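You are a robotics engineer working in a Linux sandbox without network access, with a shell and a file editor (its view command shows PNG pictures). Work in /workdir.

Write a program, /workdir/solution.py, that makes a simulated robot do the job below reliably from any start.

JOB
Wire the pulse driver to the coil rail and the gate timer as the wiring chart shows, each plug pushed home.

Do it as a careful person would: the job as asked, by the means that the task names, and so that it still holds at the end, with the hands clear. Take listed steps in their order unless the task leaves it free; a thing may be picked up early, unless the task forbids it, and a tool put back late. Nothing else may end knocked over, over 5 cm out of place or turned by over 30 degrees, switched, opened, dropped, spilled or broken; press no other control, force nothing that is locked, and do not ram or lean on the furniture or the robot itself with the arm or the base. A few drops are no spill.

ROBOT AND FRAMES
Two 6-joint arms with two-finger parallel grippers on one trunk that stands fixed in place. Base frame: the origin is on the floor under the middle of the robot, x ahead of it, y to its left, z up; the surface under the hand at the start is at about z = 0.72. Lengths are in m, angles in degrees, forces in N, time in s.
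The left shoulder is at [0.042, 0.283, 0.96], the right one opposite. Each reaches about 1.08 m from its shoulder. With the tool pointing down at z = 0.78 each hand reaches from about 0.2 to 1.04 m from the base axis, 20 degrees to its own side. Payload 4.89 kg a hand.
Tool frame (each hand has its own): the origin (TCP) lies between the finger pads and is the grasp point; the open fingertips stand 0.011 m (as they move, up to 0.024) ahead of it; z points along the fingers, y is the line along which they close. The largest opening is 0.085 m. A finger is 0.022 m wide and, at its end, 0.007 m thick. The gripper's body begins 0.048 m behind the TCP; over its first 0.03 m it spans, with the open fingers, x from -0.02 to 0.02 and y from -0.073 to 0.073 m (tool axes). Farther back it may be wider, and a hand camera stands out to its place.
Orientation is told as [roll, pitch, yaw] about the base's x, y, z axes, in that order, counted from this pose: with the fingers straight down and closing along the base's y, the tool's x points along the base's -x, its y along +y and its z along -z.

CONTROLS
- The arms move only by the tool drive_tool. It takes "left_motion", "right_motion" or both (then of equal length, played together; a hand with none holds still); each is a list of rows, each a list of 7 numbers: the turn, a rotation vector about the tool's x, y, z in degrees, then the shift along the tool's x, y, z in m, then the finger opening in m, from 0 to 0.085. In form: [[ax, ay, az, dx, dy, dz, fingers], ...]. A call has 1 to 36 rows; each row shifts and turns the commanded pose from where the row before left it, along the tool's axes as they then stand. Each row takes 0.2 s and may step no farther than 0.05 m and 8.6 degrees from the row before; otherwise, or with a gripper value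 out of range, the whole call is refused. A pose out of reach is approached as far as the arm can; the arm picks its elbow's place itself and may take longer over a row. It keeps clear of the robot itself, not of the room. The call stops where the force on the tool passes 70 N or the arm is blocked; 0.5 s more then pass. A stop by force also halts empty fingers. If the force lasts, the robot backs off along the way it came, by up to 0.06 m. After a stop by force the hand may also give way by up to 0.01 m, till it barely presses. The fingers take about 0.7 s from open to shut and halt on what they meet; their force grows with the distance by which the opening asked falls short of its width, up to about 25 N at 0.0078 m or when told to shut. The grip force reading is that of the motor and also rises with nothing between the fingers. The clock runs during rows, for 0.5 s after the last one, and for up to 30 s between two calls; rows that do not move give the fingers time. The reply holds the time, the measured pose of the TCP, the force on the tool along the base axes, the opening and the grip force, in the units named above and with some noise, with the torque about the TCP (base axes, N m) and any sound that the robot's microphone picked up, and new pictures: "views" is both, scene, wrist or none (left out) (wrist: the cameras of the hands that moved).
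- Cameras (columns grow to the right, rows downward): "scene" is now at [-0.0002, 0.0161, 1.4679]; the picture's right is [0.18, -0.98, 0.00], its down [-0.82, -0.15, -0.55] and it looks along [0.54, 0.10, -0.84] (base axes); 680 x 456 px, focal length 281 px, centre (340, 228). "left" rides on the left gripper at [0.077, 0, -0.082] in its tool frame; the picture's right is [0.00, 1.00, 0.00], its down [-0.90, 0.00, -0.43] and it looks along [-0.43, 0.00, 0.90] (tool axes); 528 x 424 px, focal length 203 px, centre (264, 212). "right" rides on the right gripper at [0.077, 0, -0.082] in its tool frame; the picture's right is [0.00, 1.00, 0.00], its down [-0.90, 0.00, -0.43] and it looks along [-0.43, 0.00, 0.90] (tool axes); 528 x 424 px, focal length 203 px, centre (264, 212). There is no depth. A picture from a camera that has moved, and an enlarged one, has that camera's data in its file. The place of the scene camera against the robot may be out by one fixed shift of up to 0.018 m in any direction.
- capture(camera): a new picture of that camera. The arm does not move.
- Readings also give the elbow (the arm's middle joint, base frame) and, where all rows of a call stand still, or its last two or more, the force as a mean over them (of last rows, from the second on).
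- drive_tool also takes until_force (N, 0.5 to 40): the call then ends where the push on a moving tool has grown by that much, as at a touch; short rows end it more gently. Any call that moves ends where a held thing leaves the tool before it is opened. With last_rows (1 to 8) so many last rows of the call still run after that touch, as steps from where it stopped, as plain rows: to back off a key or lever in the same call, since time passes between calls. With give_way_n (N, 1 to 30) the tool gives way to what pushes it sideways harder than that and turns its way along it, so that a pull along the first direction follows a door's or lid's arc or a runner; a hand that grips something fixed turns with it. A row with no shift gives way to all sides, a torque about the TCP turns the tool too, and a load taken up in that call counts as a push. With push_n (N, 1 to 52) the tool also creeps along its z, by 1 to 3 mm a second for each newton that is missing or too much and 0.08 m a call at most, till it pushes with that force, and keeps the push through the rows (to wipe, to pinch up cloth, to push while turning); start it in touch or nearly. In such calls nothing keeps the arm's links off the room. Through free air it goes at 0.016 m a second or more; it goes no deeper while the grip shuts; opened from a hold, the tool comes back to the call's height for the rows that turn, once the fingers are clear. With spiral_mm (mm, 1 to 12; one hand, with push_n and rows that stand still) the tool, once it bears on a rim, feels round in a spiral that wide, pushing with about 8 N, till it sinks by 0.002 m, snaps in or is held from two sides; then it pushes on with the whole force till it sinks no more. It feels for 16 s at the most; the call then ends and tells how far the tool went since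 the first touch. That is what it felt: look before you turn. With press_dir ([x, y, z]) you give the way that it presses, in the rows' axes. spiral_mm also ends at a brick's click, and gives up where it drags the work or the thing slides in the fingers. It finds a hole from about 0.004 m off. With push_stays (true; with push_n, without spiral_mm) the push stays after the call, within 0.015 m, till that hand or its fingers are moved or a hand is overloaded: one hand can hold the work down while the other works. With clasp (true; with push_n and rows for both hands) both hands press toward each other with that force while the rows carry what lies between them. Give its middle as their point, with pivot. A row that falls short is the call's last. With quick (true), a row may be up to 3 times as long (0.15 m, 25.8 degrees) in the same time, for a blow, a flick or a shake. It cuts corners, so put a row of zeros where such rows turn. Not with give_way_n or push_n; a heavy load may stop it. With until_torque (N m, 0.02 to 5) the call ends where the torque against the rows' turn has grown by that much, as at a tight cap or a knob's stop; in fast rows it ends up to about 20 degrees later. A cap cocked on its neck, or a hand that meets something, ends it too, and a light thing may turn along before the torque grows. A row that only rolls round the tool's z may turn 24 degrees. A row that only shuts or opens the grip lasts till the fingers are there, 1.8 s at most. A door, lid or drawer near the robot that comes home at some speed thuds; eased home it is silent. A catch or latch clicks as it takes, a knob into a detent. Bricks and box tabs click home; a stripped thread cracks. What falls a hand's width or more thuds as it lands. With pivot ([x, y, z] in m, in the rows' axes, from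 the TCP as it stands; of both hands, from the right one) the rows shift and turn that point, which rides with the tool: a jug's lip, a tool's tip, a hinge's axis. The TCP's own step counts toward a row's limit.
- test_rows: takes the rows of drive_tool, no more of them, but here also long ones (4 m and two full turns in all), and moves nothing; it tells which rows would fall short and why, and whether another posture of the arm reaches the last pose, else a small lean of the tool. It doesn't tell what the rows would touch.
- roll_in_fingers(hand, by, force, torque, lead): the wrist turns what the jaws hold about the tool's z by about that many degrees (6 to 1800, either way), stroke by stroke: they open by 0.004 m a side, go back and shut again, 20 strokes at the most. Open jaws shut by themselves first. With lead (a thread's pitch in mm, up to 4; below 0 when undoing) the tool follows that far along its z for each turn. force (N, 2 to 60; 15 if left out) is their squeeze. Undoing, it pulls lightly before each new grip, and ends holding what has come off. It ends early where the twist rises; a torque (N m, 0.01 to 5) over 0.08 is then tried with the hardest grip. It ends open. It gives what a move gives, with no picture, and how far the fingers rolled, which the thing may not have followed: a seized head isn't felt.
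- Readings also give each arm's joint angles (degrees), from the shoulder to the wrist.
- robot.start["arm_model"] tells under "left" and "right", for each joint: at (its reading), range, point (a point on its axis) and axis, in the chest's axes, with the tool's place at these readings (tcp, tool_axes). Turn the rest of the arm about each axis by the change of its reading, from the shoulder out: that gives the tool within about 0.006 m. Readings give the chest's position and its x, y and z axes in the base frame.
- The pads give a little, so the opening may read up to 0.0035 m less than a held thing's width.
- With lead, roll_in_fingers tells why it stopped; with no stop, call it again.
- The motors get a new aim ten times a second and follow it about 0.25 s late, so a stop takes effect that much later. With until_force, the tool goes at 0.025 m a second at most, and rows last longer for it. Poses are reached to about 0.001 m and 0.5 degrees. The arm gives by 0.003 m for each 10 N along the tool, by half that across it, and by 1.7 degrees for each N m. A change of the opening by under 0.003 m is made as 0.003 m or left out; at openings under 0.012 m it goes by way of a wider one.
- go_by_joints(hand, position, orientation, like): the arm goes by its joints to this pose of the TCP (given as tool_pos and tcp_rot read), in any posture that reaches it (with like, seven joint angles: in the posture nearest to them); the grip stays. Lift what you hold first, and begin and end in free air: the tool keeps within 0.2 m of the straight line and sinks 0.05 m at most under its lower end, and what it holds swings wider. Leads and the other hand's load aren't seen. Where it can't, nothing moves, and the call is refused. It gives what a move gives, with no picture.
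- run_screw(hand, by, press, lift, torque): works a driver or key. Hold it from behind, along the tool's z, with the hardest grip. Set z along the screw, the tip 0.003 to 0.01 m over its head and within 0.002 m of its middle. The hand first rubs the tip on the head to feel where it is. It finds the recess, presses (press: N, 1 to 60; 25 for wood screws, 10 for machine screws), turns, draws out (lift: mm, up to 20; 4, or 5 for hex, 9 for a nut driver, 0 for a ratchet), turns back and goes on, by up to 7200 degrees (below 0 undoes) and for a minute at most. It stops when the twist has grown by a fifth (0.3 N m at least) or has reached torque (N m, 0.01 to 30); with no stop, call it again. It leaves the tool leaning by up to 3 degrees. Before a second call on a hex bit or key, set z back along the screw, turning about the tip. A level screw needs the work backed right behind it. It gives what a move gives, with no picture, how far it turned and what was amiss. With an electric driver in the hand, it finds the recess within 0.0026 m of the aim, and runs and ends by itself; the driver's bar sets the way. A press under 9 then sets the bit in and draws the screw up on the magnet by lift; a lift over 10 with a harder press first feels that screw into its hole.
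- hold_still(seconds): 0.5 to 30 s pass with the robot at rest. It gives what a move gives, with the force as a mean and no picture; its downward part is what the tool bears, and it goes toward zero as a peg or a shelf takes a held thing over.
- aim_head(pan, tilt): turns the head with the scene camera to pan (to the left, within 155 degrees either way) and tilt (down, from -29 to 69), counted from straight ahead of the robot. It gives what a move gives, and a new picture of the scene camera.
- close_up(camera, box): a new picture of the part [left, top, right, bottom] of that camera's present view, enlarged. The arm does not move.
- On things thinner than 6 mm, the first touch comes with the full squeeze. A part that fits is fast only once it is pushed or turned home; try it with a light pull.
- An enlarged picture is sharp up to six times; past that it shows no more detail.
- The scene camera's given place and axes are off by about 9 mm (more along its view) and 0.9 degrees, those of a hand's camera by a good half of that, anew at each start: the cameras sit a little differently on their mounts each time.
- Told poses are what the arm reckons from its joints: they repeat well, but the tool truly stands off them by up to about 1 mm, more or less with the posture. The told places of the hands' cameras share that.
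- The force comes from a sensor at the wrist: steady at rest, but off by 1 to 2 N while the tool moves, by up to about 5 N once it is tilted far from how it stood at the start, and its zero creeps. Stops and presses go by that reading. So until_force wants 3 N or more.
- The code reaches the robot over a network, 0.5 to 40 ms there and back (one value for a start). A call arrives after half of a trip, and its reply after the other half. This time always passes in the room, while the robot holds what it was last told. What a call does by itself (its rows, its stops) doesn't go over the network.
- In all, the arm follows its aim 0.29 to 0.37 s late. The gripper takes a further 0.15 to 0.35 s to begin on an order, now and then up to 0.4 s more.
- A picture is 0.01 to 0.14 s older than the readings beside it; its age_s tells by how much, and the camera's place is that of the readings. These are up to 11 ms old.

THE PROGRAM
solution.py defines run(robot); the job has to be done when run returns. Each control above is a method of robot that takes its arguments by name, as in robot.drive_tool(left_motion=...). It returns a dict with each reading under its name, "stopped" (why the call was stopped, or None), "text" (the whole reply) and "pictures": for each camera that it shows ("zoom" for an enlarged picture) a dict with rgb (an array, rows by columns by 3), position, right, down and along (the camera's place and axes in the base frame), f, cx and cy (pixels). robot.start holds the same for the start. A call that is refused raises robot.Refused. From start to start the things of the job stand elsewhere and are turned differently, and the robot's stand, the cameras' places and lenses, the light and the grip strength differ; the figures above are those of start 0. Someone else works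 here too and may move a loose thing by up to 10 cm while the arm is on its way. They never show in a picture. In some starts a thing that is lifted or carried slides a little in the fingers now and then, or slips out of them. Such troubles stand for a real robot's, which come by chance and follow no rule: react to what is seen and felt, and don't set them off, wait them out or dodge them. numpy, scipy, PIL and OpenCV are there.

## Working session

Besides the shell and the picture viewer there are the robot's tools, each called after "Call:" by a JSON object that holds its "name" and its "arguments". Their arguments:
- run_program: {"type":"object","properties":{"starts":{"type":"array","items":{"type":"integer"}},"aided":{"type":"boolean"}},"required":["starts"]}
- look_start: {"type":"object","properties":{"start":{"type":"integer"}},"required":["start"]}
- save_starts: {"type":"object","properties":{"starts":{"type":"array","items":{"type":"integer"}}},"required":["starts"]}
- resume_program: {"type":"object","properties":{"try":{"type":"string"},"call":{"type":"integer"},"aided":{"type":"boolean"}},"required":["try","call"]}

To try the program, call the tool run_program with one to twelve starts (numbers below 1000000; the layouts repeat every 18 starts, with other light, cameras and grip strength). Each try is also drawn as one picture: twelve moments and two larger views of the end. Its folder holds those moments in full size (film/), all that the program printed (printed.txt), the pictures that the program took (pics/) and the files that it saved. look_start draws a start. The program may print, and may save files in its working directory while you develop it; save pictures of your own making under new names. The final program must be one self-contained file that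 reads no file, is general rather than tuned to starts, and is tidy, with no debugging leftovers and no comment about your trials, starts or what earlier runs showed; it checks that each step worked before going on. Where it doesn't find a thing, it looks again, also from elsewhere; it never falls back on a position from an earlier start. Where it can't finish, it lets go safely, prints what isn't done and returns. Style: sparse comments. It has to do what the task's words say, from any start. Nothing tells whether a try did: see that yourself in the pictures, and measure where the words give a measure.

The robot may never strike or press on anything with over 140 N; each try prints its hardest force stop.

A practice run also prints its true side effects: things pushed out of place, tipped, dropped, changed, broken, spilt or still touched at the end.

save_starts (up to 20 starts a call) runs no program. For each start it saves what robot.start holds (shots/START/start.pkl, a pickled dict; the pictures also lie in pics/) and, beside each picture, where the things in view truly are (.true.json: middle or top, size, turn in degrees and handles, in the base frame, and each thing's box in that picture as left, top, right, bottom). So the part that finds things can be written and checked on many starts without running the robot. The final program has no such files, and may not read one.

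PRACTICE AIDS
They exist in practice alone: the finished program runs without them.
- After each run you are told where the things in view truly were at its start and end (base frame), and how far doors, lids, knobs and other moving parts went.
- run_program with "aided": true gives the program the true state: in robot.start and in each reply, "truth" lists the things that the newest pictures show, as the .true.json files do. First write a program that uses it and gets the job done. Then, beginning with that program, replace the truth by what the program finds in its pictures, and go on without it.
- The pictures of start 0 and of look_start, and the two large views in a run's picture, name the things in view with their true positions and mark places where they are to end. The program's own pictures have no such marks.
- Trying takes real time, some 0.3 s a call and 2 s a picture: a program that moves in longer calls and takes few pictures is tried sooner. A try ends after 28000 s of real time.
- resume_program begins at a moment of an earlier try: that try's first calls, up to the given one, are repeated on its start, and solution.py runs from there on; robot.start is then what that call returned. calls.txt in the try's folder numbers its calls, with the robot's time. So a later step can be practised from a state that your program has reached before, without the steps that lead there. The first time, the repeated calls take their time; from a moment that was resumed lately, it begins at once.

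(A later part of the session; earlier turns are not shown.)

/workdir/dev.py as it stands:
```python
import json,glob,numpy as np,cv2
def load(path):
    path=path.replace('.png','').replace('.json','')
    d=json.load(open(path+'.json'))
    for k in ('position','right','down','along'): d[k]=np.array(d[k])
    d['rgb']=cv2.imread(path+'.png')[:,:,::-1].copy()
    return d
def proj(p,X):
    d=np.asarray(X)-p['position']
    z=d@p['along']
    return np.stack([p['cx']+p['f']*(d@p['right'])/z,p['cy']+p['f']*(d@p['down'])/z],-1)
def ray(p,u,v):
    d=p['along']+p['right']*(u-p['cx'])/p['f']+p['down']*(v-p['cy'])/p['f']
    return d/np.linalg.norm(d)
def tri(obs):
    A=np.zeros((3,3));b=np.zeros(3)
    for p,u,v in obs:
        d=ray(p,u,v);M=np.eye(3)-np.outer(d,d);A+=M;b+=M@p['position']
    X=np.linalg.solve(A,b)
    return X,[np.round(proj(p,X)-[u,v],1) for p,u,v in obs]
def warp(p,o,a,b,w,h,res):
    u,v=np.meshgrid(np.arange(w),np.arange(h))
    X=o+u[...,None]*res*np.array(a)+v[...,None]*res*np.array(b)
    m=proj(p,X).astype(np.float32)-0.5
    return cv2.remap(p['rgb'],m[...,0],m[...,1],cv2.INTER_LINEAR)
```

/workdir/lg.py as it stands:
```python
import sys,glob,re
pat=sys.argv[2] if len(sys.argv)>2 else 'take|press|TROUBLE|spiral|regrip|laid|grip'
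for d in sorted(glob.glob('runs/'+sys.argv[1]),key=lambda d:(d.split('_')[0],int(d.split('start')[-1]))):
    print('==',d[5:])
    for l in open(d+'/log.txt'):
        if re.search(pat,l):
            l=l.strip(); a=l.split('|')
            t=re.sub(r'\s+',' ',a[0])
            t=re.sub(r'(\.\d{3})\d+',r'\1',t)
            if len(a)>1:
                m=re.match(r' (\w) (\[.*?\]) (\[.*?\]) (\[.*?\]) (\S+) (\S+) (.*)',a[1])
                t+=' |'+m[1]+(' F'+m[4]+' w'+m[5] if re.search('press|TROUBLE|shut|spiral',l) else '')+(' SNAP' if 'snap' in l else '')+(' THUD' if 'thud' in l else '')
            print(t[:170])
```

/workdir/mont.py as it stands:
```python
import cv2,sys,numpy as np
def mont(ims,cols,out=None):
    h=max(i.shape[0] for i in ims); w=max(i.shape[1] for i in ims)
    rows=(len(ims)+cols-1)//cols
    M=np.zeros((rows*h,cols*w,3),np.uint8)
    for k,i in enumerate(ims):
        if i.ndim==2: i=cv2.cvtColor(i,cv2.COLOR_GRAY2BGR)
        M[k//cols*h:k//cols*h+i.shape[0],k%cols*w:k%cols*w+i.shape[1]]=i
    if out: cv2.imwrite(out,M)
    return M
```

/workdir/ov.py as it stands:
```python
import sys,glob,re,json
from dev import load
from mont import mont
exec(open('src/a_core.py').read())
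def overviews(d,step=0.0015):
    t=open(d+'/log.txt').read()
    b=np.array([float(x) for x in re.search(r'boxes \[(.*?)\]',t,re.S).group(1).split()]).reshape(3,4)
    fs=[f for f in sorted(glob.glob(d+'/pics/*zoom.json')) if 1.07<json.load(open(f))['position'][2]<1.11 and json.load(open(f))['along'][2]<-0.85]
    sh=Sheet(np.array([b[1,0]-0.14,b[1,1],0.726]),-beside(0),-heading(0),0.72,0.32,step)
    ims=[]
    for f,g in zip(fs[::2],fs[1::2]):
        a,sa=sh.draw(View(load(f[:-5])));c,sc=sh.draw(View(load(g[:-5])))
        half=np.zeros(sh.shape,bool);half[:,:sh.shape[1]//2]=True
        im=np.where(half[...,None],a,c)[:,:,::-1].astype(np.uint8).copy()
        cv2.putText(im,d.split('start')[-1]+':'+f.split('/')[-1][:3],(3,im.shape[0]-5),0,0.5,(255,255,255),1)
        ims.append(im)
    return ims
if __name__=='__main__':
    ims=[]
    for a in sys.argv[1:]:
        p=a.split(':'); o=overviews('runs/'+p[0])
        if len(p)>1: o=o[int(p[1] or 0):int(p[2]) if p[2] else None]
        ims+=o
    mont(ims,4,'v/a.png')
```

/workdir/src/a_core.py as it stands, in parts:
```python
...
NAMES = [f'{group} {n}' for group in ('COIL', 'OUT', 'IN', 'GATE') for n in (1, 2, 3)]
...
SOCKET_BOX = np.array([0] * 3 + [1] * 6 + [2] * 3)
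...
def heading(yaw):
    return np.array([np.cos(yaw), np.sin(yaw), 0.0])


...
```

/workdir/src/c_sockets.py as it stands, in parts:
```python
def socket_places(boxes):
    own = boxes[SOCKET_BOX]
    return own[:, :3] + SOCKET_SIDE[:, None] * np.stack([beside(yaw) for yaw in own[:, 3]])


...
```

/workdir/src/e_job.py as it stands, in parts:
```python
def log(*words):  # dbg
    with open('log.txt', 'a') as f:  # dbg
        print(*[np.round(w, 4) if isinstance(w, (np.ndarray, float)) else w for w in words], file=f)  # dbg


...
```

```bash
cd /workdir && sed -n 105,180p src/e_job.py
```

```text
            target = self.spot(-0.18, left, SOCKET_Z + 0.18)
            self.go(*gazing(target, back, self.yaw, np.radians(pitch)), OPEN, strict=False)
            view = self.arms.look('left', target + np.outer([-0.27, 0.27], beside(self.yaw)))
            self.chart = read_chart(view, self.spot(-0.2, left, SOCKET_Z + 0.165), self.yaw)
            self.note('chart', self.chart)  # dbg
            if self.chart:
                return
        raise Trouble('the wiring chart could not be read')

    # Moving one hand while the other waits aside

    def use(self, hand):
        if hand != self.hand:
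            other = HANDS[hand == 'left']
            at, axes = self.arms.aim[other]
            rest = np.array([0.4, 0.45 if other == 'left' else -0.45, 1.05])
            self.arms.move({other: [(np.append(at[:2], max(at[2], HOVER)), axes, None), (rest, attitude(0), None)]})
            self.hand = hand

    def hand_for(self, *places):
        stretch = {h: max(np.linalg.norm(p[:2] - ARM_BASE[h]) for p in places) for h in HANDS}
        if self.hand and stretch[self.hand] < EASY_REACH:
            return self.hand
        return min(HANDS, key=stretch.get)

    def go(self, at, axes, grip=None, by=(), strict=True, **options):
        path = [(p, a, grip) for p, a in (*by, (at, axes))]
        return (self.arms.travel if strict else self.arms.move)({self.hand: path}, **options)

    def rise(self, height):
        """The waypoint straight above the hand, if it is lower than that."""
        at, axes = self.arms.aim[self.hand]
        return [(np.append(at[:2], height), axes)] if at[2] < height - 0.005 else []

    def facing(self, along):
        """The hand's heading for gripping something that runs this way."""
        turn = wrap(along - self.yaw)
        return self.yaw + (turn if abs(turn) < WIDEST_TURN else wrap(turn + np.pi))

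    def has_room(self, place, yaw):
        """Whether the gripper's body clears the boxes when it is down there."""
        turn = yaw - self.yaw
        return self.out(place) > 0.004 + 0.02 * abs(np.cos(turn)) + 0.057 * abs(np.sin(turn))

    # Looking at the leads

    def ground(self, views, sheet):
        points = sheet.points()
        rays = (points - views[0].at) @ self.arms.pose(self.hand)[1]
        clear_of_fingers = rays[..., 0] > -0.6 * rays[..., 2]
        return Ground(views, sheet, clear_of_fingers & (self.out(points) > 0.004))

    def overview(self, left=0.0):
        self.go(self.spot(0.11, left, TABLE + 0.29), attitude(self.yaw), GAP, by=self.rise(HOVER), settle=1)
        views = [self.arms.look(self.hand, [self.spot(out, side, PLUG_Z) for out in (-0.02, 0.3) for side in half])
                 for half in ((0.35, -0.025), (0.025, -0.35))]
        sheet = Sheet(self.spot(0.155, 0, PLUG_Z), -beside(self.yaw), -heading(self.yaw), 0.74, 0.31, 0.001)
        self.scene = self.ground(views, sheet)

    def shadowed(self, ground, points):
        """Where raised points appear on the table's plane."""
        rays = points - ground.eye
        return ground.eye + rays * (PLUG_Z - ground.eye[2]) / rays[..., 2:]

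    def loose(self, ground, colour):
        """The plugs of a colour on the table, without those that are in their sockets."""
        inside = [self.shadowed(ground, self.sockets[k] - np.outer([0.014, 0.03], heading(self.yaw)))
                  for k in self.seated if self.chart[k] == colour]
        return [plug for plug in ground.plugs(colour)
                if all(np.linalg.norm(plug.place - p, axis=-1).min() > 0.012 for p in inside)]

    def inspect(self, plug):
        """Looks straight down on a plug; gives it as it lies now, and what lies around it."""
        yaw = self.yaw + np.clip(wrap(self.facing(plug.yaw) - self.yaw), -1.2, 1.2)
        at = np.append((plug.place + CAMERA_AT[0] * heading(yaw))[:2], HOVER)
        self.go(at, attitude(yaw), GAP, by=self.rise(HOVER), settle=1)
```

```bash
cd /workdir && python3 lg.py '008_start0' && python3 ov.py 008_start0 && ls runs/008_start0 runs/008_start0/film
```

```text
== 008_start0
22.2 take orange GATE 2 False False [0.582 0.120 0.726 ] 14.0 0.985  |r
grip 0.0 0.026 cords 0 False None
36.4 press 22 [ 0.185 0.310 -0.178]  |r F[-0.8, -0.4, -1.9] w0.0125 SNAP
43.9 take orange IN 2 False False [0.538 0.047 0.726 ] 77.0 0.988  |r
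grip 0.0 0.026 cords 0 False None
56.7 press 22 [-10.797 0.586 0.761]  |r F[-0.9, -0.4, 2.0] w0.012
59.7 spiral  |r F[-0.7, -0.8, -0.1] w0.012
62.0 press 36 [-1.194 -0.233 -2.4 ]  |r F[-5.1, -1.9, -1.0] w0.012
64.8 regrip  |r
67.1 press 38 [-0.198 0.388 0.861]  |r F[-5.8, -2.1, 4.5] w0.012
68.9 TROUBLE the plug did not go into IN 2  |r F[0.9, 0.4, 0.0] w0.012
81.3 laid  |r
89.3 take orange IN 2 False False [0.517 0.042 0.726 ] 76.0 0.989  |r
grip 0.0 0.026 cords 0 False None
101.9 press 22 [-10.202 -0.208 0.661]  |r F[-0.3, -0.1, 0.0] w0.012
104.5 spiral  |r F[-1.8, 0.4, -0.7] w0.012
106.7 press 36 [-0.201 0.071 -1.7 ]  |r F[-4.1, -1.5, -3.2] w0.012
109.6 regrip  |r
111.8 press 38 [-0.298 0.388 1.261]  |r F[-4.4, -2.1, 1.6] w0.012 SNAP
123.3 take blue COIL 3 False True [ 0.567 -0.121 0.726 ] -9.0 0.975  |l
grip 0.0 0.026 cords 0 False None
149.8 press 22 [ 1.813 -0.388 -0.354]  |l F[2.1, -0.4, -0.9] w0.0125 SNAP
157.2 take blue OUT 3 False False [ 0.542 -0.112 0.726 ] -67.0 0.986  |l
grip 0.0 0.026 cords 0 False None
170.3 press 22 [-5.918 -0.512 2.061]  |l F[-2.4, -0.1, 4.7] w0.012
172.5 press 36 [-1.921 0.163 -1.2 ]  |l F[-3.4, -0.7, 2.7] w0.012
175.8 regrip  |l
178.0 press 38 [-0.253 0.090 -1.038]  |l F[-3.3, -0.1, 0.5] w0.012
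179.8 TROUBLE the plug did not go into OUT 3  |l F[0.5, -0.3, 0.4] w0.012
192.2 laid  |l
200.1 take blue OUT 3 False False [ 0.517 -0.094 0.726 ] -77.0 0.988  |l
grip -0.002 0.02 cords 51 False [0. 0. 0.]
216.2 press 22 [-2.702 -0.217 -0.438]  |l F[-0.4, -0.7, -0.6] w0.0125
218.1 press 36 [-2.404 -0.116 0. ]  |l F[-6.0, 0.3, 2.6] w0.0125
220.9 regrip  |l
223.1 press 38 [-0.753 -0.309 -0.038]  |l F[-2.1, -0.3, 0.5] w0.0125
224.9 TROUBLE the plug did not go into OUT 3  |l F[0.6, 0.3, 0.3] w0.0125
237.2 laid  |l
244.9 take yellow OUT 2 False False [0.532 0.246 0.726 ] 7.0 0.984  |l
grip 0.0 0.026 cords 0 False None
257.2 press 22 [-0.695 -0.508 -0.238]  |l F[-3.8, 0.9, 1.5] w0.0125 SNAP
264.4 take yellow COIL 2 False False [0.516 0.229 0.726 ] 65.0 0.989  |l
grip 0.0 0.026 cords 0 False None
278.0 press 22 [ 1.963 -0.385 -0.454]  |l F[-0.5, -0.7, -1.6] w0.012 SNAP
285.3 take blue OUT 3 False False [ 0.517 -0.092 0.726 ] -77.0 0.987  |l
cord grip 129 99 52 33 74 91 147 364 560 764 853 752
295.3 laid  |l
306.1 take green IN 1 False True [ 0.583 -0.215 0.726 ] -20.0 0.918  |r
grip 0.0 0.026 cords 96 False [0. 0. 0.]
309.7 TROUBLE the right hand did not arrive (stopped in row 6 (right hand): the force on the tool changed by as much as was asked; the commanded pose now lies on the row'
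317.1 TROUBLE the black plug is not where it was  |r F[0.0, -0.5, -0.3] w0.0253
323.2 take blue OUT 3 False True [ 0.521 -0.092 0.726 ] -75.0 0.987  |r
grip 0.0 0.02 cords 66 False [0. 0. 0.]
346.3 press 22 [-2.175 0.186 -1.138]  |r F[-0.4, 0.6, -1.0] w0.012
348.5 press 36 [-0.074 0.086 -0.7 ]  |r F[-5.7, -1.4, -0.6] w0.012
351.7 regrip  |r
354.1 press 38 [-0.253 0.190 0.061]  |r F[-1.8, 2.6, 0.8] w0.012 SNAP
360.6 take green IN 1 False True [ 0.583 -0.216 0.726 ] -21.0 0.927  |r
grip 0.0 0.026 cords 96 False [0. 0. 0.]
364.2 TROUBLE the right hand did not arrive (stopped in row 6 (right hand): the force on the tool changed by as much as was asked; the commanded pose now lies on the row'
370.5 take black GATE 3 False False [ 0.536 -0.066 0.726 ] -5.0 0.880  |r
grip 0.008 0.02 cords 7 False None
383.2 press 22 [ 2.317 0.155 -1.278]  |r F[2.8, 0.4, -1.9] w0.0125 SNAP
390.7 TROUBLE the black plug is not where it was  |r F[0.2, -0.2, 1.3] w0.024
396.4 take black IN 3 False False [ 0.528 -0.059 0.726 ] 41.0 0.833  |r
grip 0.0 0.026 cords 0 False None
408.7 press 22 [-0.021 0.291 0.261]  |r F[-0.2, 0.3, -0.8] w0.012 SNAP
415.1 take green IN 1 False True [ 0.583 -0.215 0.726 ] -20.0 0.928  |r
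cord grip 115 119 122 123 126 130 141 190 383 579 640 626
421.9 TROUBLE the right hand did not arrive (stopped in row 2 (right hand): the force on the tool changed by as much as was asked; the commanded pose now lies on the row'
423.2 TROUBLE2 the right hand did not arrive (stopped in row 1 (right hand): the force on the tool changed by as much as was asked; the commanded pose now lies on the row
433.2 take green IN 1 False True [ 0.579 -0.217 0.726 ] -22.0 0.802  |r
grip 0.0 0.026 cords 99 True [0.000 0.009 0. ]
444.3 TROUBLE the right hand did not arrive (stopped in row 3 (right hand): the force on the tool changed by as much as was asked; the commanded pose now lies on the row'
445.5 TROUBLE2 the right hand did not arrive (stopped in row 2 (right hand): the force on the tool changed by as much as was asked; the commanded pose now lies on the row
456.1 take green IN 1 False True [ 0.558 -0.219 0.726 ] -27.0 0.975  |r
grip 0.0 0.02 cords 0 False None
477.7 press 22 [0.822 0.292 0.461]  |r F[-3.3, 0.7, -0.2] w0.012 SNAP
483.7 take green GATE 1 False False [ 0.596 -0.230 0.726 ] -41.0 0.795  |r
cord grip 19 22 25 28 31 34 37 136 359 572 611 625
493.4 laid  |r
runs/008_start0:
calls.txt
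film
film.png
log.txt
pics
printed.txt
solution.py

runs/008_start0/film:
00_0s.png
01_28s.png
02_49s.png
03_80s.png
04_104s.png
05_145s.png
06_172s.png
07_225s.png
08_279s.png
09_346s.png
10_409s.png
11_495s.png
```

View /workdir/v/a.png

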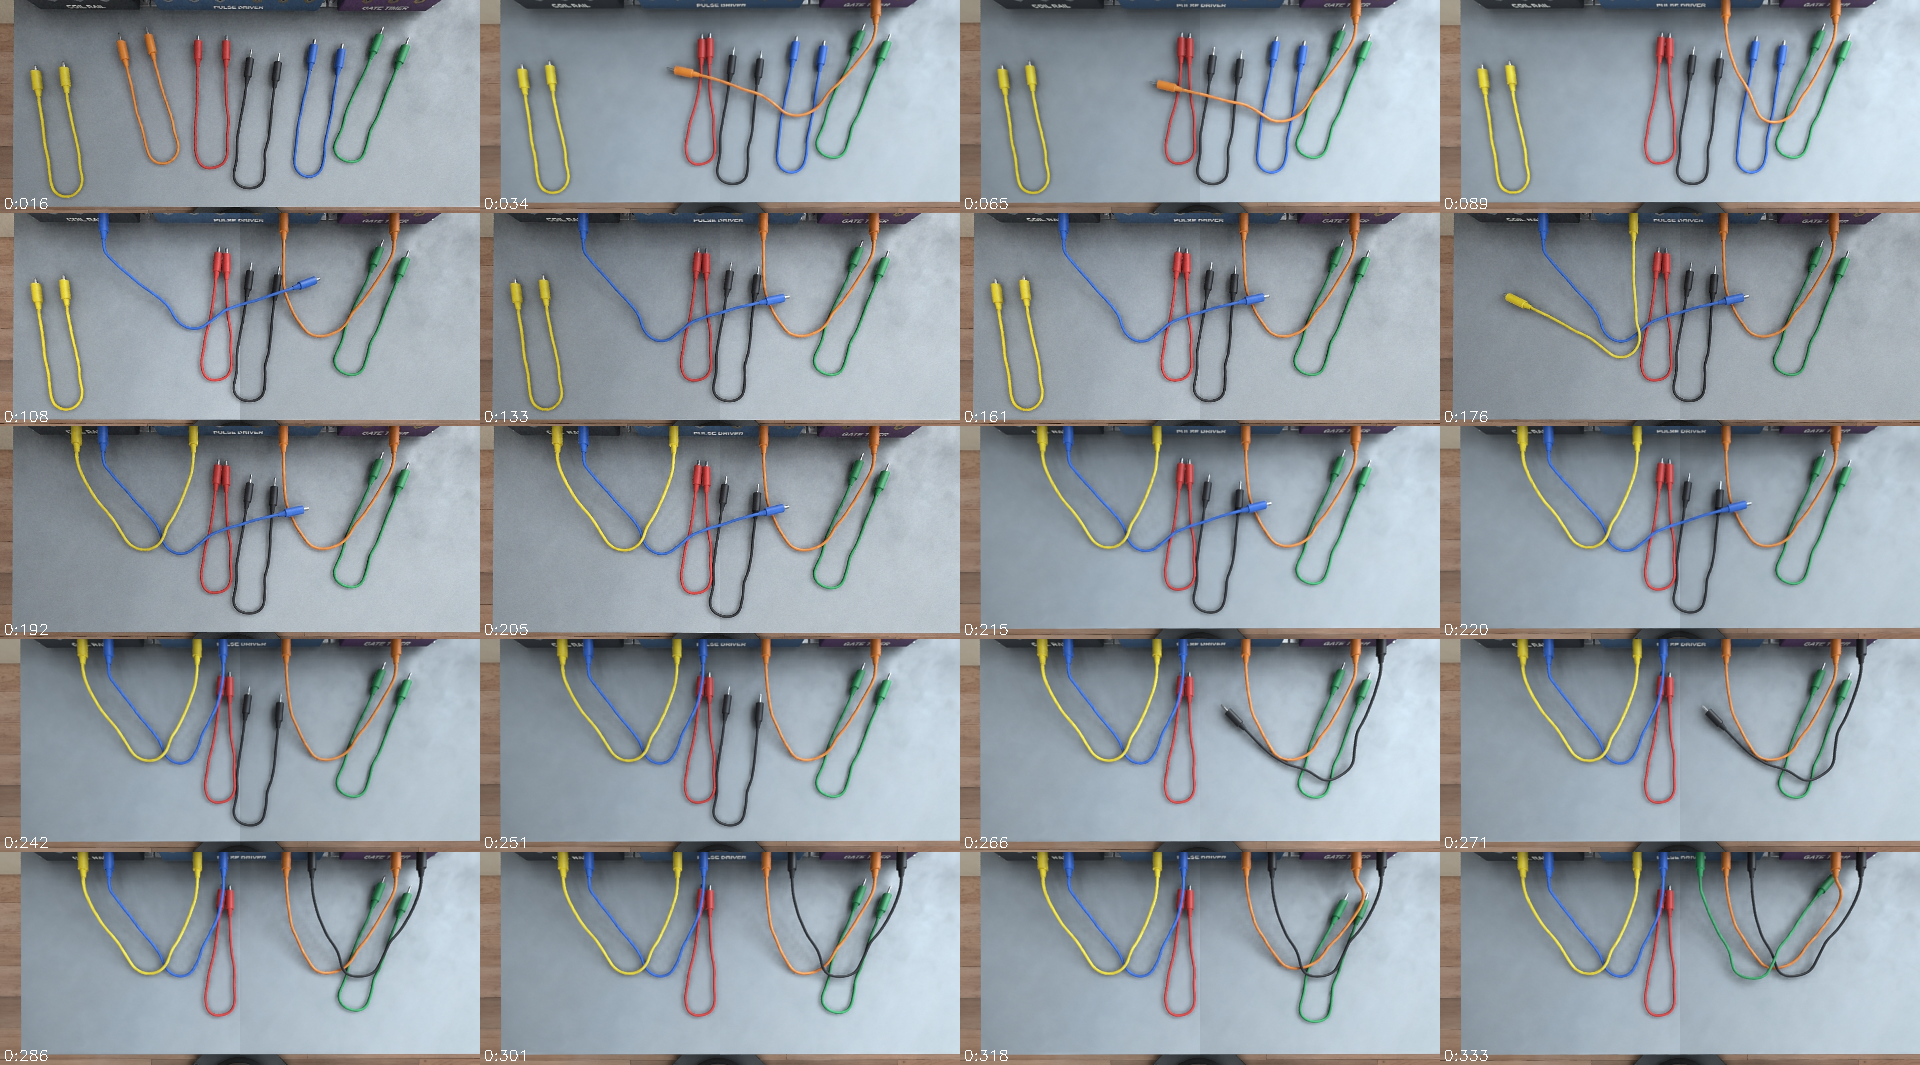

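```bash
cd /workdir && grep -E "press|spiral|regrip" runs/008_start0/log.txt | cut -c1-330 | head -24; sed -n 40,66p runs/008_start0/calls.txt | cut -c1-260
```

```text
  36.4 press 22 [ 0.1852  0.3102 -0.1787] | r [0.6209, -0.2249, 0.772] [0.0, 0.0, 0.0] [-0.8, -0.4, -1.9] 0.0125 25.0 stopped in row 13 (right hand): the force on the tool changed by as much as was asked; the commanded pose now lies on the row's line, as far along as the tool got heard: snap
  56.7 press 22 [-10.7973   0.5861   0.7613] | r [0.6094, -0.0717, 0.7733] [-0.2, 0.5, 0.0] [-0.9, -0.4, 2.0] 0.012 24.6 stopped in row 9 (right hand): the force on the tool changed by as much as was asked; the commanded pose now lies on the row's line, as far along as the tool got
  59.7 spiral | r [0.6148, -0.0718, 0.7746] [-0.5, 2.3, 0.0] [-0.7, -0.8, -0.1] 0.012 24.9 stopped in row 3 (right hand): it sank and bears again, or is held from two sides; the commanded pose is now the measured one
  62.0 press 36 [-1.194  -0.2334 -2.4   ] | r [0.619, -0.072, 0.7722] [-0.4, 0.7, 0.2] [-5.1, -1.9, -1.0] 0.012 24.7 stopped in row 8 (right hand): the force on the tool changed by as much as was asked; the commanded pose now lies on the row's line, as far along as the tool got
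  64.8 regrip | r [0.6154, -0.0723, 0.7738] [0.4, -0.6, 0.7] [2.1, -1.0, -0.2] 0.012 25.2 None
  67.1 press 38 [-0.1989  0.3885  0.8613] | r [0.6196, -0.0719, 0.7725] [0.2, -0.1, 0.0] [-5.8, -2.1, 4.5] 0.012 25.1 stopped in row 9 (right hand): the force on the tool changed by as much as was asked; the commanded pose now lies on the row's line, as far along as the tool got
 101.9 press 22 [-10.2027  -0.2084   0.6613] | r [0.6091, -0.0725, 0.7733] [-0.2, 0.4, 0.3] [-0.3, -0.1, 0.0] 0.012 25.0 stopped in row 9 (right hand): the force on the tool changed by as much as was asked; the commanded pose now lies on the row's line, as far along as the tool got
 104.5 spiral | r [0.6147, -0.0721, 0.774] [-0.5, 1.0, 0.6] [-1.8, 0.4, -0.7] 0.012 24.6 stopped in row 3 (right hand): it sank and bears again, or is held from two sides; the commanded pose is now the measured one
 106.7 press 36 [-0.2013  0.0715 -1.7   ] | r [0.6191, -0.072, 0.7723] [0.0, 0.5, 0.0] [-4.1, -1.5, -3.2] 0.012 25.1 stopped in row 9 (right hand): the force on the tool changed by as much as was asked; the commanded pose now lies on the row's line, as far along as the tool got
 109.6 regrip | r [0.6153, -0.0722, 0.7729] [0.0, -0.1, 0.5] [0.1, -0.6, -0.3] 0.012 25.0 None
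 111.8 press 38 [-0.2989  0.3885  1.2613] | r [0.6195, -0.0719, 0.7729] [-0.1, 0.2, 0.1] [-4.4, -2.1, 1.6] 0.012 24.8 stopped in row 8 (right hand): the force on the tool changed by as much as was asked; the commanded pose now lies on the row's line, as far along as the tool got heard: snap
 149.8 press 22 [ 1.8134 -0.3889 -0.3545] | l [0.6205, 0.1753, 0.7714] [0.2, 0.3, 0.2] [2.1, -0.4, -0.9] 0.0125 24.9 stopped in row 14 (left hand): the force on the tool changed by as much as was asked; the commanded pose now lies on the row's line, as far along as the tool got heard: snap
 170.3 press 22 [-5.9185 -0.5121  2.0613] | l [0.6137, 0.0152, 0.7736] [0.1, 0.2, 0.5] [-2.4, -0.1, 4.7] 0.012 25.1 stopped in row 11 (left hand): the force on the tool changed by as much as was asked; the commanded pose now lies on the row's line, as far along as the tool got
 172.5 press 36 [-1.9215  0.1633 -1.2   ] | l [0.6177, 0.0154, 0.7724] [0.3, 0.2, 0.0] [-3.4, -0.7, 2.7] 0.012 24.4 stopped in row 8 (left hand): the force on the tool changed by as much as was asked; the commanded pose now lies on the row's line, as far along as the tool got
 175.8 regrip | l [0.6151, 0.0156, 0.771] [-0.3, -0.5, 0.6] [0.3, -1.6, 0.1] 0.0125 24.5 None
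 178.0 press 38 [-0.2534  0.0902 -1.0387] | l [0.619, 0.0158, 0.7706] [-0.3, -1.5, 0.1] [-3.3, -0.1, 0.5] 0.012 25.0 stopped in row 8 (left hand): the force on the tool changed by as much as was asked; the commanded pose now lies on the row's line, as far along as the tool got
 216.2 press 22 [-2.7028 -0.2175 -0.4387] | l [0.6178, 0.0155, 0.7745] [0.1, 0.2, -0.1] [-0.4, -0.7, -0.6] 0.0125 24.6 stopped in row 12 (left hand): the force on the tool changed by as much as was asked; the commanded pose now lies on the row's line, as far along as the tool got
 218.1 press 36 [-2.4041 -0.1168  0.    ] | l [0.6181, 0.0154, 0.7745] [-0.3, 0.1, 0.6] [-6.0, 0.3, 2.6] 0.0125 25.4 stopped in row 7 (left hand): the force on the tool changed by as much as was asked; the commanded pose now lies on the row's line, as far along as the tool got
 220.9 regrip | l [0.6157, 0.0155, 0.772] [0.0, -0.1, 0.4] [0.8, -3.0, 0.3] 0.0125 25.5 None
 223.1 press 38 [-0.7534 -0.3098 -0.0387] | l [0.6185, 0.0154, 0.7716] [0.1, -0.7, 0.1] [-2.1, -0.3, 0.5] 0.0125 24.8 stopped in row 8 (left hand): the force on the tool changed by as much as was asked; the commanded pose now lies on the row's line, as far along as the tool got
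 257.2 press 22 [-0.695  -0.5083 -0.2387] | l [0.6182, 0.0512, 0.7711] [-0.1, -0.3, 0.0] [-3.8, 0.9, 1.5] 0.0125 24.9 stopped in row 13 (left hand): the force on the tool changed by as much as was asked; the commanded pose now lies on the row's line, as far along as the tool got heard: snap
 278.0 press 22 [ 1.9633 -0.3853 -0.4545] | l [0.6198, 0.2113, 0.7715] [0.2, 0.6, 0.0] [-0.5, -0.7, -1.6] 0.012 24.6 stopped in row 14 (left hand): the force on the tool changed by as much as was asked; the commanded pose now lies on the row's line, as far along as the tool got heard: snap
 346.3 press 22 [-2.1753  0.1864 -1.1387] | r [0.6177, 0.0159, 0.7754] [0.0, 0.4, 0.5] [-0.4, 0.6, -1.0] 0.012 24.9 stopped in row 13 (right hand): the force on the tool changed by as much as was asked; the commanded pose now lies on the row's line, as far along as the tool got
 348.5 press 36 [-0.0741  0.0865 -0.7   ] | r [0.6198, 0.016, 0.7747] [0.0, 0.0, 0.2] [-5.7, -1.4, -0.6] 0.012 24.9 stopped in row 8 (right hand): the force on the tool changed by as much as was asked; the commanded pose now lies on the row's line, as far along as the tool got
40 56.7 s drive_tool
41 56.7 s close_up
42 59.7 s drive_tool
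43 62.0 s drive_tool
44 63.4 s drive_tool
45 64.8 s drive_tool
46 67.1 s drive_tool
47 67.1 s close_up
48 68.9 s drive_tool
49 79.6 s drive_tool
50 81.3 s drive_tool
51 82.7 s drive_tool
52 85.7 s drive_tool
53 85.8 s close_up
54 85.8 s close_up
55 89.3 s drive_tool
56 89.3 s close_up
57 91.1 s drive_tool
58 92.9 s drive_tool
59 94.3 s drive_tool
60 94.4 s close_up
61 98.2 s drive_tool
62 99.4 s drive_tool
63 99.5 s close_up
64 101.9 s drive_tool
65 101.9 s close_up
66 104.5 s drive_tool
```

```bash
cd /workdir && python3 lg.py '008_start[123]' 'take|press|TROUBLE|spiral|regrip|laid' | cut -c1-120
```

```text
== 008_start1
25.3 take orange GATE 2 False False [0.532 0.071 0.726 ] -2.0 0.985  |r
39.0 press 22 [-0.518 0.481 -0.524]  |r F[-2.5, 0.8, -1.9] w0.012 SNAP
47.8 take orange IN 2 False False [ 0.498 -0.006 0.726 ] 83.0 0.987  |r
61.1 press 22 [-4.162 0.371 -0.114]  |r F[0.0, 0.5, -0.4] w0.0125
63.1 press 36 [-3.663 0.103 -0.3 ]  |r F[-3.3, -0.6, 0.6] w0.0125
66.5 regrip  |r
68.7 press 38 [-1.816 0.269 0.185]  |r F[-2.2, 1.4, -0.1] w0.0125
70.6 TROUBLE the plug did not go into IN 2  |r F[0.6, 0.5, 0.1] w0.0125
83.5 laid  |r
92.1 take orange IN 2 False False [ 0.509 -0.008 0.726 ] 83.0 0.986  |r
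109.0 press 22 [-5.062 0.371 -1.714]  |r F[3.4, 1.2, -3.2] w0.0125
111.1 press 36 [-4.162 -0.095 -0.1 ]  |r F[-4.5, 0.4, -0.2] w0.0125
117.0 spiral  |r F[-2.5, 1.0, 0.3] w0.0125
119.0 press 36 [-4.062e+00 3.700e-03 0.000e+00]  |r F[-5.0, 0.2, -0.1] w0.0125
122.2 regrip  |r
124.3 press 38 [-2.016 0.169 -0.614]  |r F[-3.4, 1.6, 0.3] w0.0125
126.3 TROUBLE the plug did not go into IN 2  |r F[0.6, 0.1, -0.4] w0.0125
135.6 laid  |r
143.2 take blue COIL 3 False True [ 0.575 -0.201 0.726 ] -19.0 0.980  |r
171.3 press 22 [ 0.879 0.453 -0.341]  |r F[0.7, -0.3, -2.5] w0.0125 SNAP
178.8 take blue OUT 3 False False [ 0.554 -0.134 0.726 ] -65.0 0.987  |r
192.1 press 22 [-5.367 0.469 1.585]  |r F[-0.7, -0.1, 1.9] w0.012
194.2 press 36 [-2.267 0.004 -1.7 ]  |r F[-1.9, 0.1, 0.7] w0.012
196.9 regrip  |r
199.1 press 38 [-2.292 0.269 -0.114]  |r F[-4.5, 1.9, 1.0] w0.012
201.0 TROUBLE the plug did not go into OUT 3  |r F[0.2, -0.3, -0.9] w0.012
213.5 laid  |r
221.8 take blue OUT 3 False False [ 0.521 -0.142 0.726 ] -70.0 0.987  |r
235.4 press 22 [-4.540 0.569 0.985]  |r F[-2.6, 1.0, 2.0] w0.012
237.3 press 36 [-2.641 -0.296 -0.8 ]  |r F[-0.8, 0.4, -0.1] w0.012
240.1 regrip  |r
242.3 press 38 [-1.792 0.269 0.085]  |r F[-4.0, 0.4, 0.5] w0.012
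244.3 TROUBLE the plug did not go into OUT 3  |r F[1.1, 0.8, -0.7] w0.012
256.7 laid  |r
265.1 take blue OUT 3 False False [ 0.521 -0.142 0.726 ] -68.0 0.987  |r
274.8 laid  |r
283.1 take orange IN 2 False False [ 0.542 -0.049 0.726 ] 57.0 0.987  |r
286.5 TROUBLE something is in the way of the orange plug  |r F[0.6, 0.9, 0.0] w0.0172
296.0 take yellow OUT 2 False False [0.580 0.166 0.726 ] 34.0 0.985  |l
308.6 press 22 [-1.786 -0.630 0.185]  |l F[-2.2, 0.7, -1.0] w0.0125
310.7 press 36 [-1.485 0.101 -0.2 ]  |l F[-1.7, 0.1, -0.6] w0.0125
313.7 regrip  |l
315.8 press 38 [-2.623 -0.430 0.585]  |l F[-3.4, -0.4, 2.6] w0.0125 SNAP
323.5 take yellow COIL 2 False False [0.549 0.190 0.726 ] 56.0 0.986  |l
336.9 press 22 [ 1.873 -0.547 -0.141]  |l F[0.4, -0.8, -1.3] w0.012 SNAP
344.8 take blue OUT 3 False True [ 0.513 -0.137 0.726 ] -80.0 0.985  |l
364.5 press 22 [-5.549 -0.431 1.385]  |l F[-1.2, -0.6, 1.9] w0.012
366.9 press 36 [-1.848 -0.295 -1.9 ]  |l F[-2.7, 0.6, 1.5] w0.012
369.8 regrip  |l
372.0 press 38 [-1.392 -0.330 0.885]  |l F[-1.6, -2.9, 1.3] w0.012 SNAP
383.2 take green IN 1 False False [ 0.575 -0.296 0.726 ] -7.0 0.971  |r
395.6 press 22 [-2.708 0.269 -0.214]  |r F[-3.8, -0.2, -0.4] w0.0125
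397.4 press 36 [-2.608e+00 2.300e-03 0.000e+00]  |r F[-3.1, 0.1, -0.1] w0.0125
400.4 regrip  |r
402.6 press 38 [-2.147 0.369 -0.014]  |r F[-1.0, 1.3, -0.3] w0.0125 SNAP
409.8 take green GATE 1 False False [ 0.563 -0.309 0.726 ] -52.0 0.985  |r
422.6 press 22 [-0.333 0.280 -0.224]  |r F[-1.6, 0.5, -0.3] w0.0125 SNAP
430.4 TROUBLE the black plug is not where it was  |r F[0.7, 0.5, -0.6] w0.0239
436.3 take orange IN 2 False True [ 0.540 -0.049 0.726 ] 56.0 0.988  |r
454.9 press 22 [ 2.588 0.362 -2.214]  |r F[4.0, 2.4, -3.8] w0.012 SNAP
466.6 take red COIL 1 False True [0.572 0.014 0.726 ] 24.0 0.897  |l
492.1 press 22 [ 0.061 -0.548 0.158]  |l F[0.0, -0.3, -1.8] w0.012 SNAP
499.1 take red OUT 1 False False [ 0.611 -0.004 0.726 ] -44.0 0.788  |l
509.2 laid  |l
517.2 take red OUT 1 False False [ 0.527 -0.047 0.726 ] -67.0 0.986  |l
530.4 press 22 [-2.823 -0.430 0.185]  |l F[3.8, -0.8, -3.5] w0.0125
532.5 press 36 [-1.923 0.002 -0.2 ]  |l F[-5.0, 1.0, -0.3] w0.0125
536.1 regrip  |l
538.3 press 38 [-2.654 -0.330 -0.114]  |l F[-4.1, -2.7, 0.0] w0.012 SNAP
549.2 take black GATE 3 False False [ 0.535 -0.093 0.726 ] 6.0 0.808  |r
555.8 TROUBLE something is in the way of the black plug  |r F[0.6, 0.8, -0.1] w0.02
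560.0 take black IN 3 True False [ 0.537 -0.092 0.726 ] 5.0 0.792  |r
570.9 laid  |r
== 008_start2
22.0 take orange GATE 2 False False [0.416 0.165 0.726 ] 25.0 0.987  |l
35.7 press 22 [-2.016 -0.304 -0.333]  |l F[-1.1, -0.1, 0.4] w0.0125 SNAP
43.5 TROUBLE the orange plug is not where it was  |l F[0.1, 0.2, 0.4] w0.0238
49.8 take orange IN 2 False False [0.375 0.082 0.726 ] 88.0 0.989  |l
62.8 press 22 [-11.741 -0.383 1.265]  |l F[-1.1, -0.7, 3.1] w0.0119
65.8 spiral  |l F[-0.9, -0.4, 0.4] w0.0119
67.8 press 36 [-3.845 -0.255 -1.8 ]  |l F[4.0, -0.5, -4.4] w0.0119
71.3 regrip  |l
73.7 press 38 [-1.733 -0.285 1.665]  |l F[-2.8, -0.1, 3.1] w0.0119 SNAP
79.7 take blue COIL 3 False True [ 0.432 -0.092 0.726 ] 18.0 0.985  |l
108.6 press 22 [ 1.055 -0.532 -0.062]  |l F[-3.1, -2.2, 0.7] w0.0125 SNAP
116.0 take blue OUT 3 False False [ 0.436 -0.067 0.726 ] -72.0 0.983  |l
128.8 press 22 [-8.802 -0.183 0.865]  |l F[-2.2, 0.8, 2.5] w0.0119
135.0 spiral  |l F[-3.0, 1.3, 3.0] w0.0119
137.0 press 36 [-6.403 -0.260 -0.9 ]  |l F[-2.9, 0.0, 0.3] w0.0119
140.1 regrip  |l
140.1 TROUBLE the plug fell out of OUT 3  |l F[-0.2, 0.2, 0.6] w0.0
146.3 take blue OUT 3 False False [0.506 0.064 0.726 ] -25.0 0.940  |l
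155.9 laid  |l
163.2 take blue OUT 3 False False [0.446 0.027 0.726 ] -51.0 0.985  |l
173.2 laid  |l
180.5 take yellow OUT 2 False False [0.468 0.297 0.726 ] 15.0 0.986  |l
192.9 press 22 [-1.117 -0.475 0.365]  |l F[-1.4, 1.2, 0.2] w0.0125 SNAP
199.8 take yellow COIL 2 False False [0.451 0.290 0.726 ] 56.0 0.987  |l
212.8 press 22 [ 1.933 -0.535 0.137]  |l F[-0.9, -2.9, 0.3] w0.0125 SNAP
219.4 take green IN 1 False True [ 0.361 -0.170 0.726 ] 24.0 0.984  |l
242.8 press 22 [-3.262 -0.390 -0.134]  |l F[-1.3, -0.3, -0.8] w0.0125
244.7 press 36 [-3.064 -0.224 -0.1 ]  |l F[-2.8, 0.8, -0.9] w0.0125
247.6 regrip  |l
249.7 press 38 [-2.359 -0.384 -0.534]  |l F[-1.7, 0.0, 0.4] w0.0125 SNAP
256.6 take green GATE 1 False False [ 0.393 -0.189 0.726 ] -69.0 0.985  |l
269.8 press 22 [-3.272 -0.502 0.066]  |l F[-2.2, 0.3, 0.4] w0.0125 SNAP
276.6 take blue OUT 3 False True [0.451 0.029 0.726 ] -47.0 0.986  |l
292.9 press 22 [-5.081 -0.581 0.765]  |l F[-1.9, 0.5, 0.6] w0.0119
294.9 press 36 [-2.085 0.061 -1.3 ]  |l F[-0.4, -0.1, -1.6] w0.0119
298.0 regrip  |l
300.2 press 38 [-3.162 -0.482 -0.434]  |l F[-4.7, -2.4, 0.4] w0.0119 SNAP
310.2 TROUBLE the black plug is not where it was  |r F[-0.4, -0.3, -0.3] w0.0238
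315.3 take red OUT 1 True False [0.422 0.069 0.726 ] 41.0 0.897  |r
327.4 laid  |r
338.8 take red COIL 1 False True [0.426 0.034 0.726 ] -64.0 0.984  |l
365.3 press 22 [ 0.764 -0.828 0.237]  |l F[-1.8, -2.5, 0.5] w0.0119 SNAP
371.9 take red OUT 1 False True [0.468 0.113 0.726 ] -49.0 0.878  |l
390.3 press 22 [-0.897 -0.613 -0.634]  |l F[-0.7, -0.3, -1.1] w0.0119 SNAP
400.2 TROUBLE the black plug is not where it was  |r F[-0.1, 0.0, -0.2] w0.0238
406.2 TROUBLE the black plug is not where it was  |r F[-0.1, -0.9, -0.3] w0.0241
412.1 TROUBLE the black plug is not where it was  |r F[0.2, 0.0, -0.1] w0.0241
417.9 TROUBLE the black plug is not where it was  |r F[-0.1, 0.2, 0.3] w0.0241
== 008_start3
21.9 take orange GATE 2 False False [0.536 0.076 0.726 ] 31.0 0.985  |r
35.2 press 22 [-1.501 -1.015 -0.702]  |r F[-1.6, -0.5, -1.2] w0.0119 SNAP
42.8 take orange IN 2 False False [ 0.487 -0.016 0.726 ] 83.0 0.984  |r
55.9 press 22 [-3.822 -1.011 -0.009]  |r F[1.7, 0.3, -0.7] w0.0119
57.8 press 36 [-3.529 -0.026 -0.1 ]  |r F[-4.6, -2.8, 2.0] w0.0119
61.1 regrip  |r
63.3 press 38 [-1.114 -0.998 -0.209]  |r F[-3.6, -4.1, -0.3] w0.0122
65.2 TROUBLE the plug did not go into IN 2  |r F[0.3, -0.1, -0.1] w0.0122
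74.7 laid  |r
82.2 take orange IN 2 False False [ 0.550 -0.084 0.726 ] 53.0 0.985  |r
94.6 press 22 [-10.305 -0.696 0.290]  |r F[0.1, 0.1, 0.1] w0.0119
102.3 spiral  |r F[-1.5, 0.8, 0.3] w0.0119
104.3 press 36 [-1.713 0.165 -1.6 ]  |r F[0.7, 1.0, -4.4] w0.0119
107.2 regrip  |r
109.5 press 38 [-1.614 -0.998 0.690]  |r F[-3.3, -3.5, 2.4] w0.0122
111.3 TROUBLE the plug did not go into IN 2  |r F[0.7, 0.0, -0.2] w0.0122
120.5 laid  |r
127.8 take orange IN 2 False False [ 0.549 -0.086 0.726 ] 53.0 0.984  |r
137.6 laid  |r
148.5 take red COIL 1 False False [ 0.565 -0.012 0.726 ] 14.0 0.981  |l
162.5 press 22 [ 2.741 -0.913 -0.467]  |l F[3.1, -4.3, -2.4] w0.0122 SNAP
170.5 take red OUT 1 False False [0.537 0.030 0.726 ] -56.0 0.985  |l
183.1 press 22 [-0.776 -1.094 -0.009]  |l F[0.2, -0.6, -1.5] w0.0122 SNAP
193.2 take green IN 1 False False [ 0.506 -0.302 0.726 ] -14.0 0.974  |r
205.8 press 22 [-1.834 -0.901 -0.209]  |r F[-2.0, -1.4, 0.0] w0.0122
207.8 press 36 [-1.440 -0.112 -0.2 ]  |r F[-2.8, -0.8, -0.6] w0.0122 SNAP
215.0 take green GATE 1 False True [ 0.489 -0.293 0.726 ] -73.0 0.980  |r
233.7 press 22 [-1.018 -0.911 -0.202]  |r F[-2.0, -1.9, 0.4] w0.0122 SNAP
240.7 take yellow OUT 2 False True [0.543 0.158 0.726 ] -8.0 0.980  |r
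262.0 press 22 [-0.087 -0.893 -0.009]  |r F[-1.0, -2.5, -0.7] w0.0122 SNAP
271.3 TROUBLE the yellow plug is not where it was  |l F[0.8, -0.1, 0.1] w0.0241
277.4 TROUBLE the yellow plug is not where it was  |l F[0.7, -0.1, -0.4] w0.0241
283.3 TROUBLE the yellow plug is not where it was  |l F[0.4, 0.1, -0.4] w0.0241
293.2 take orange IN 2 False True [ 0.598 -0.060 0.726 ] 47.0 0.984  |r
300.0 TROUBLE the right hand did not arrive (stopped in row 2 (right hand): the force on the tool changed by as much as 
301.3 TROUBLE2 the right hand did not arrive (stopped in row 1 (right hand): the force on the tool changed by as much as
311.4 take black GATE 3 False True [ 0.583 -0.178 0.726 ] 15.0 0.905  |r
330.8 press 22 [-1.025 -1.011 -0.302]  |r F[-1.9, -2.8, 1.0] w0.0122 SNAP
338.4 TROUBLE the black plug is not where it was  |r F[0.2, 0.2, 0.2] w0.0241
344.6 TROUBLE the black plug is not where it was  |r F[0.2, -0.1, 0.2] w0.0241
350.7 TROUBLE the black plug is not where it was  |r F[0.3, 0.1, 0.1] w0.0241
356.8 TROUBLE the black plug is not where it was  |r F[0.3, 0.3, 0.1] w0.0241
367.0 take blue COIL 3 False True [ 0.502 -0.163 0.726 ] -22.0 0.714  |l
384.5 TROUBLE the left hand did not arrive (stopped in row 11 (left hand): the force on the tool changed by as much as w
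385.9 TROUBLE2 the left hand did not arrive (stopped in row 1 (left hand): the force on the tool changed by as much as w
397.4 take blue COIL 3 False True [ 0.522 -0.059 0.726 ] 3.0 0.796  |l
420.3 press 22 [-7.015 -0.109 -0.767]  |l F[-0.4, -0.4, -0.2] w0.0119
437.6 spiral  |l F[-9.5, -4.5, 3.5] w0.0119
439.8 press 36 [ 1.172 0.172 -4.2 ]  |l F[-5.5, 0.7, 3.1] w0.0119
443.9 regrip  |l
443.9 TROUBLE the plug fell out of COIL 3  |l F[-0.6, 0.2, 0.0] w0.0
```

```bash
cd /workdir && cat > t_dep.py <<'E'
import sys,glob,re,numpy as np
exec(''.join(open(f'src/{n}.py').read() for n in ('a_core','b_boxes','c_sockets')))
for d in sorted(glob.glob('runs/'+sys.argv[1])):
    t=open(d+'/log.txt').read()
    b=np.array([float(x) for x in re.search(r'boxes \[(.*?)\]',t,re.S).group(1).split()]).reshape(3,4)
    S=socket_places(b);print(d,b[:,0],S[4])
    for l in t.split('\n'):
        if ' ready ' in l: ah=l.split(']')[1].split()[:2]
        if ' press ' in l:
            p=np.array(eval(re.search(r'\| \w (\[.*?\])',l).group(1)))
            k=np.linalg.norm(S[:,:2]-p[:2],axis=1).argmin()
            dist=(S[k]-p)@heading(b[SOCKET_BOX[k],3])
            if dist<0.02 and 3<=k<9: print('  ',NAMES[k],l.split()[2],'dist %.1f z %.1f'%(dist*1000,p[2]*1000),ah,'SNAP' if 'snap' in l else '')
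E
python3 t_dep.py '008_*' | paste - - | cut -c1-150; python3 - <<'E'
import json,glob
t=json.load(open(sorted(glob.glob('/workdir/shots/0/pics/*right.true.json'))[0]))
for o in (t if isinstance(t,list) else t.get('things',t)):
    if 'plug' not in str(o.get('name')): print({k:v for k,v in o.items() if k!='box'})
E
```

```text
runs/008_start0 [0.632  0.6334 0.6346] [0.6330156  0.05179881 0.7536    ]	   IN 2 36 dist 14.8 z 772.2 ['0.0136', '0.0189'] 
   IN 2 38 dist 14.2 z 772.5 ['0.0136', '0.0189'] 	   IN 2 36 dist 14.7 z 772.3 ['0.0145', '0.019'] 
   IN 2 38 dist 14.3 z 772.9 ['0.0145', '0.019'] SNAP	   OUT 3 22 dist 19.5 z 773.6 ['0.0136', '0.0179'] 
   OUT 3 36 dist 15.5 z 772.4 ['0.0136', '0.0179'] 	   OUT 3 38 dist 14.2 z 770.6 ['0.0136', '0.0179'] 
   OUT 3 22 dist 15.4 z 774.5 ['0.0128', '0.0213'] 	   OUT 3 36 dist 15.1 z 774.5 ['0.0128', '0.0213'] 
   OUT 3 38 dist 14.7 z 771.6 ['0.0128', '0.0213'] 	   OUT 2 22 dist 14.8 z 771.1 ['0.0141', '0.0177'] SNAP
   OUT 3 22 dist 15.5 z 775.4 ['0.0134', '0.0229'] 	   OUT 3 36 dist 13.4 z 774.7 ['0.0134', '0.0229'] 
   OUT 3 38 dist 14.2 z 771.7 ['0.0134', '0.0229'] SNAP	   IN 3 22 dist 14.6 z 772.6 ['0.0146', '0.0187'] SNAP
   IN 1 22 dist 13.7 z 777.4 ['0.0145', '0.0233'] SNAP	runs/008_start1 [0.6353 0.6352 0.635 ] [0.6352558  0.00189997 0.7537    ]
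   IN 2 22 dist 15.9 z 776.2 ['0.0118', '0.0226'] 	   IN 2 36 dist 15.4 z 775.9 ['0.0118', '0.0226'] 
   IN 2 38 dist 15.8 z 771.9 ['0.0118', '0.0226'] 	   IN 2 22 dist 16.8 z 774.5 ['0.0118', '0.0225'] 
   IN 2 36 dist 15.9 z 774.4 ['0.0118', '0.0225'] 	   IN 2 36 dist 15.8 z 774.2 ['0.0118', '0.0225'] 
   IN 2 38 dist 16.0 z 771.1 ['0.0118', '0.0225'] 	   OUT 3 22 dist 19.5 z 774.3 ['0.0141', '0.019'] 
   OUT 3 36 dist 16.4 z 772.6 ['0.0141', '0.019'] 	   OUT 3 38 dist 16.3 z 771.6 ['0.0141', '0.019'] 
   OUT 3 22 dist 18.3 z 773.7 ['0.0138', '0.019'] 	   OUT 3 36 dist 16.4 z 772.9 ['0.0138', '0.019'] 
   OUT 3 38 dist 15.8 z 771.8 ['0.0138', '0.019'] 	   OUT 2 22 dist 16.0 z 773.2 ['0.0141', '0.0193'] 
   OUT 2 36 dist 15.7 z 773.0 ['0.0141', '0.0193'] 	   OUT 2 38 dist 16.7 z 772.3 ['0.0141', '0.0193'] SNAP
   OUT 3 22 dist 19.9 z 776.9 ['0.0143', '0.0218'] 	   OUT 3 36 dist 16.2 z 775.0 ['0.0143', '0.0218'] 
   OUT 3 38 dist 15.4 z 772.6 ['0.0143', '0.0218'] SNAP	   IN 1 22 dist 16.2 z 772.7 ['0.0134', '0.0192'] 
   IN 1 36 dist 16.1 z 772.7 ['0.0134', '0.0192'] 	   IN 1 38 dist 16.2 z 771.7 ['0.0134', '0.0192'] SNAP
   IN 2 22 dist 19.1 z 770.9 ['0.0217', '0.0194'] SNAP	   OUT 1 22 dist 16.5 z 773.3 ['0.0136', '0.0194'] 
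   OUT 1 36 dist 15.6 z 773.1 ['0.0136', '0.0194'] 	   OUT 1 38 dist 16.7 z 771.6 ['0.0136', '0.0194'] SNAP
runs/008_start2 [0.5333 0.535  0.5366] [0.5345288  0.10279821 0.7537    ]	   IN 2 36 dist 18.1 z 772.9 ['0.0142', '0.019'] 
   IN 2 38 dist 15.8 z 773.4 ['0.0142', '0.019'] SNAP	   OUT 2 22 dist 15.9 z 772.5 ['0.0148', '0.0184'] SNAP
   IN 1 22 dist 16.5 z 772.1 ['0.0132', '0.0185'] 	   IN 1 36 dist 16.3 z 772.0 ['0.0132', '0.0185'] 
   IN 1 38 dist 16.4 z 771.2 ['0.0132', '0.0185'] SNAP	   OUT 3 22 dist 19.2 z 773.1 ['0.0141', '0.0186'] 
   OUT 3 36 dist 16.2 z 771.8 ['0.0141', '0.0186'] 	   OUT 3 38 dist 17.2 z 771.3 ['0.0141', '0.0186'] SNAP
runs/008_start3 [0.6334 0.635  0.6363] [0.6345784  0.00309857 0.7537    ]	   IN 2 22 dist 15.9 z 772.5 ['0.0121', '0.0188'] 
   IN 2 36 dist 15.6 z 772.4 ['0.0121', '0.0188'] 	   IN 2 38 dist 15.1 z 771.5 ['0.0121', '0.0188'] 
   IN 2 36 dist 16.0 z 772.6 ['0.0143', '0.0187'] 	   IN 2 38 dist 15.6 z 772.4 ['0.0143', '0.0187'] 
   OUT 1 22 dist 14.9 z 772.3 ['0.0141', '0.0186'] SNAP	   IN 1 22 dist 15.4 z 772.3 ['0.0135', '0.0188'] 
   IN 1 36 dist 15.0 z 772.1 ['0.0135', '0.0188'] SNAP	   OUT 2 22 dist 14.5 z 775.0 ['0.0144', '0.0213'] SNAP
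{'name': 'red lead', 'centre': [0.47, 0.03, 0.723], 'corners': [[0.403, 0.045, 0.722], [0.406, 0.014, 0.722], [0.552, 0.009, 0.726], [0.552, 0.051, 0.726]], 'top_z': 0.727}
{'name': 'yellow lead', 'centre': [0.428, 0.255, 0.723], 'corners': [[0.36, 0.261, 0.722], [0.366, 0.229, 0.722], [0.512, 0.245, 0.726], [0.507, 0.287, 0.726]], 'top_z': 0.727}
{'name': 'blue lead', 'centre': [0.462, -0.124, 0.723], 'corners': [[0.391, -0.13, 0.722], [0.541, -0.158, 0.726], [0.547, -0.116, 0.726], [0.394, -0.1, 0.722]], 'top_z': 0.727}
{'name': 'green lead', 'centre': [0.48, -0.197, 0.723], 'corners': [[0.411, -0.191, 0.722], [0.549, -0.247, 0.726], [0.564, -0.208, 0.726], [0.422, -0.157, 0.722]], 'top_z': 0.727}
{'name': 'orange lead', 'centre': [0.477, 0.117, 0.723], 'corners': [[0.408, 0.115, 0.722], [0.418, 0.084, 0.722], [0.562, 0.116, 0.726], [0.552, 0.157, 0.726]], 'top_z': 0.727}
{'name': 'black lead', 'centre': [0.442, -0.032, 0.723], 'corners': [[0.374, -0.043, 0.722], [0.521, -0.064, 0.726], [0.527, -0.022, 0.726], [0.377, -0.007, 0.722]], 'top_z': 0.727}
```

```bash
cd /workdir && python3 - <<'E'
import cv2
from mont import mont
ims=[cv2.imread('runs/008_start0/film/'+f) for f in ('04_104s.png','06_172s.png','07_225s.png','11_495s.png')]
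print(ims[0].shape)
mont(ims,2,'v/a.png')
E
```

```text
(400, 640, 3)
```

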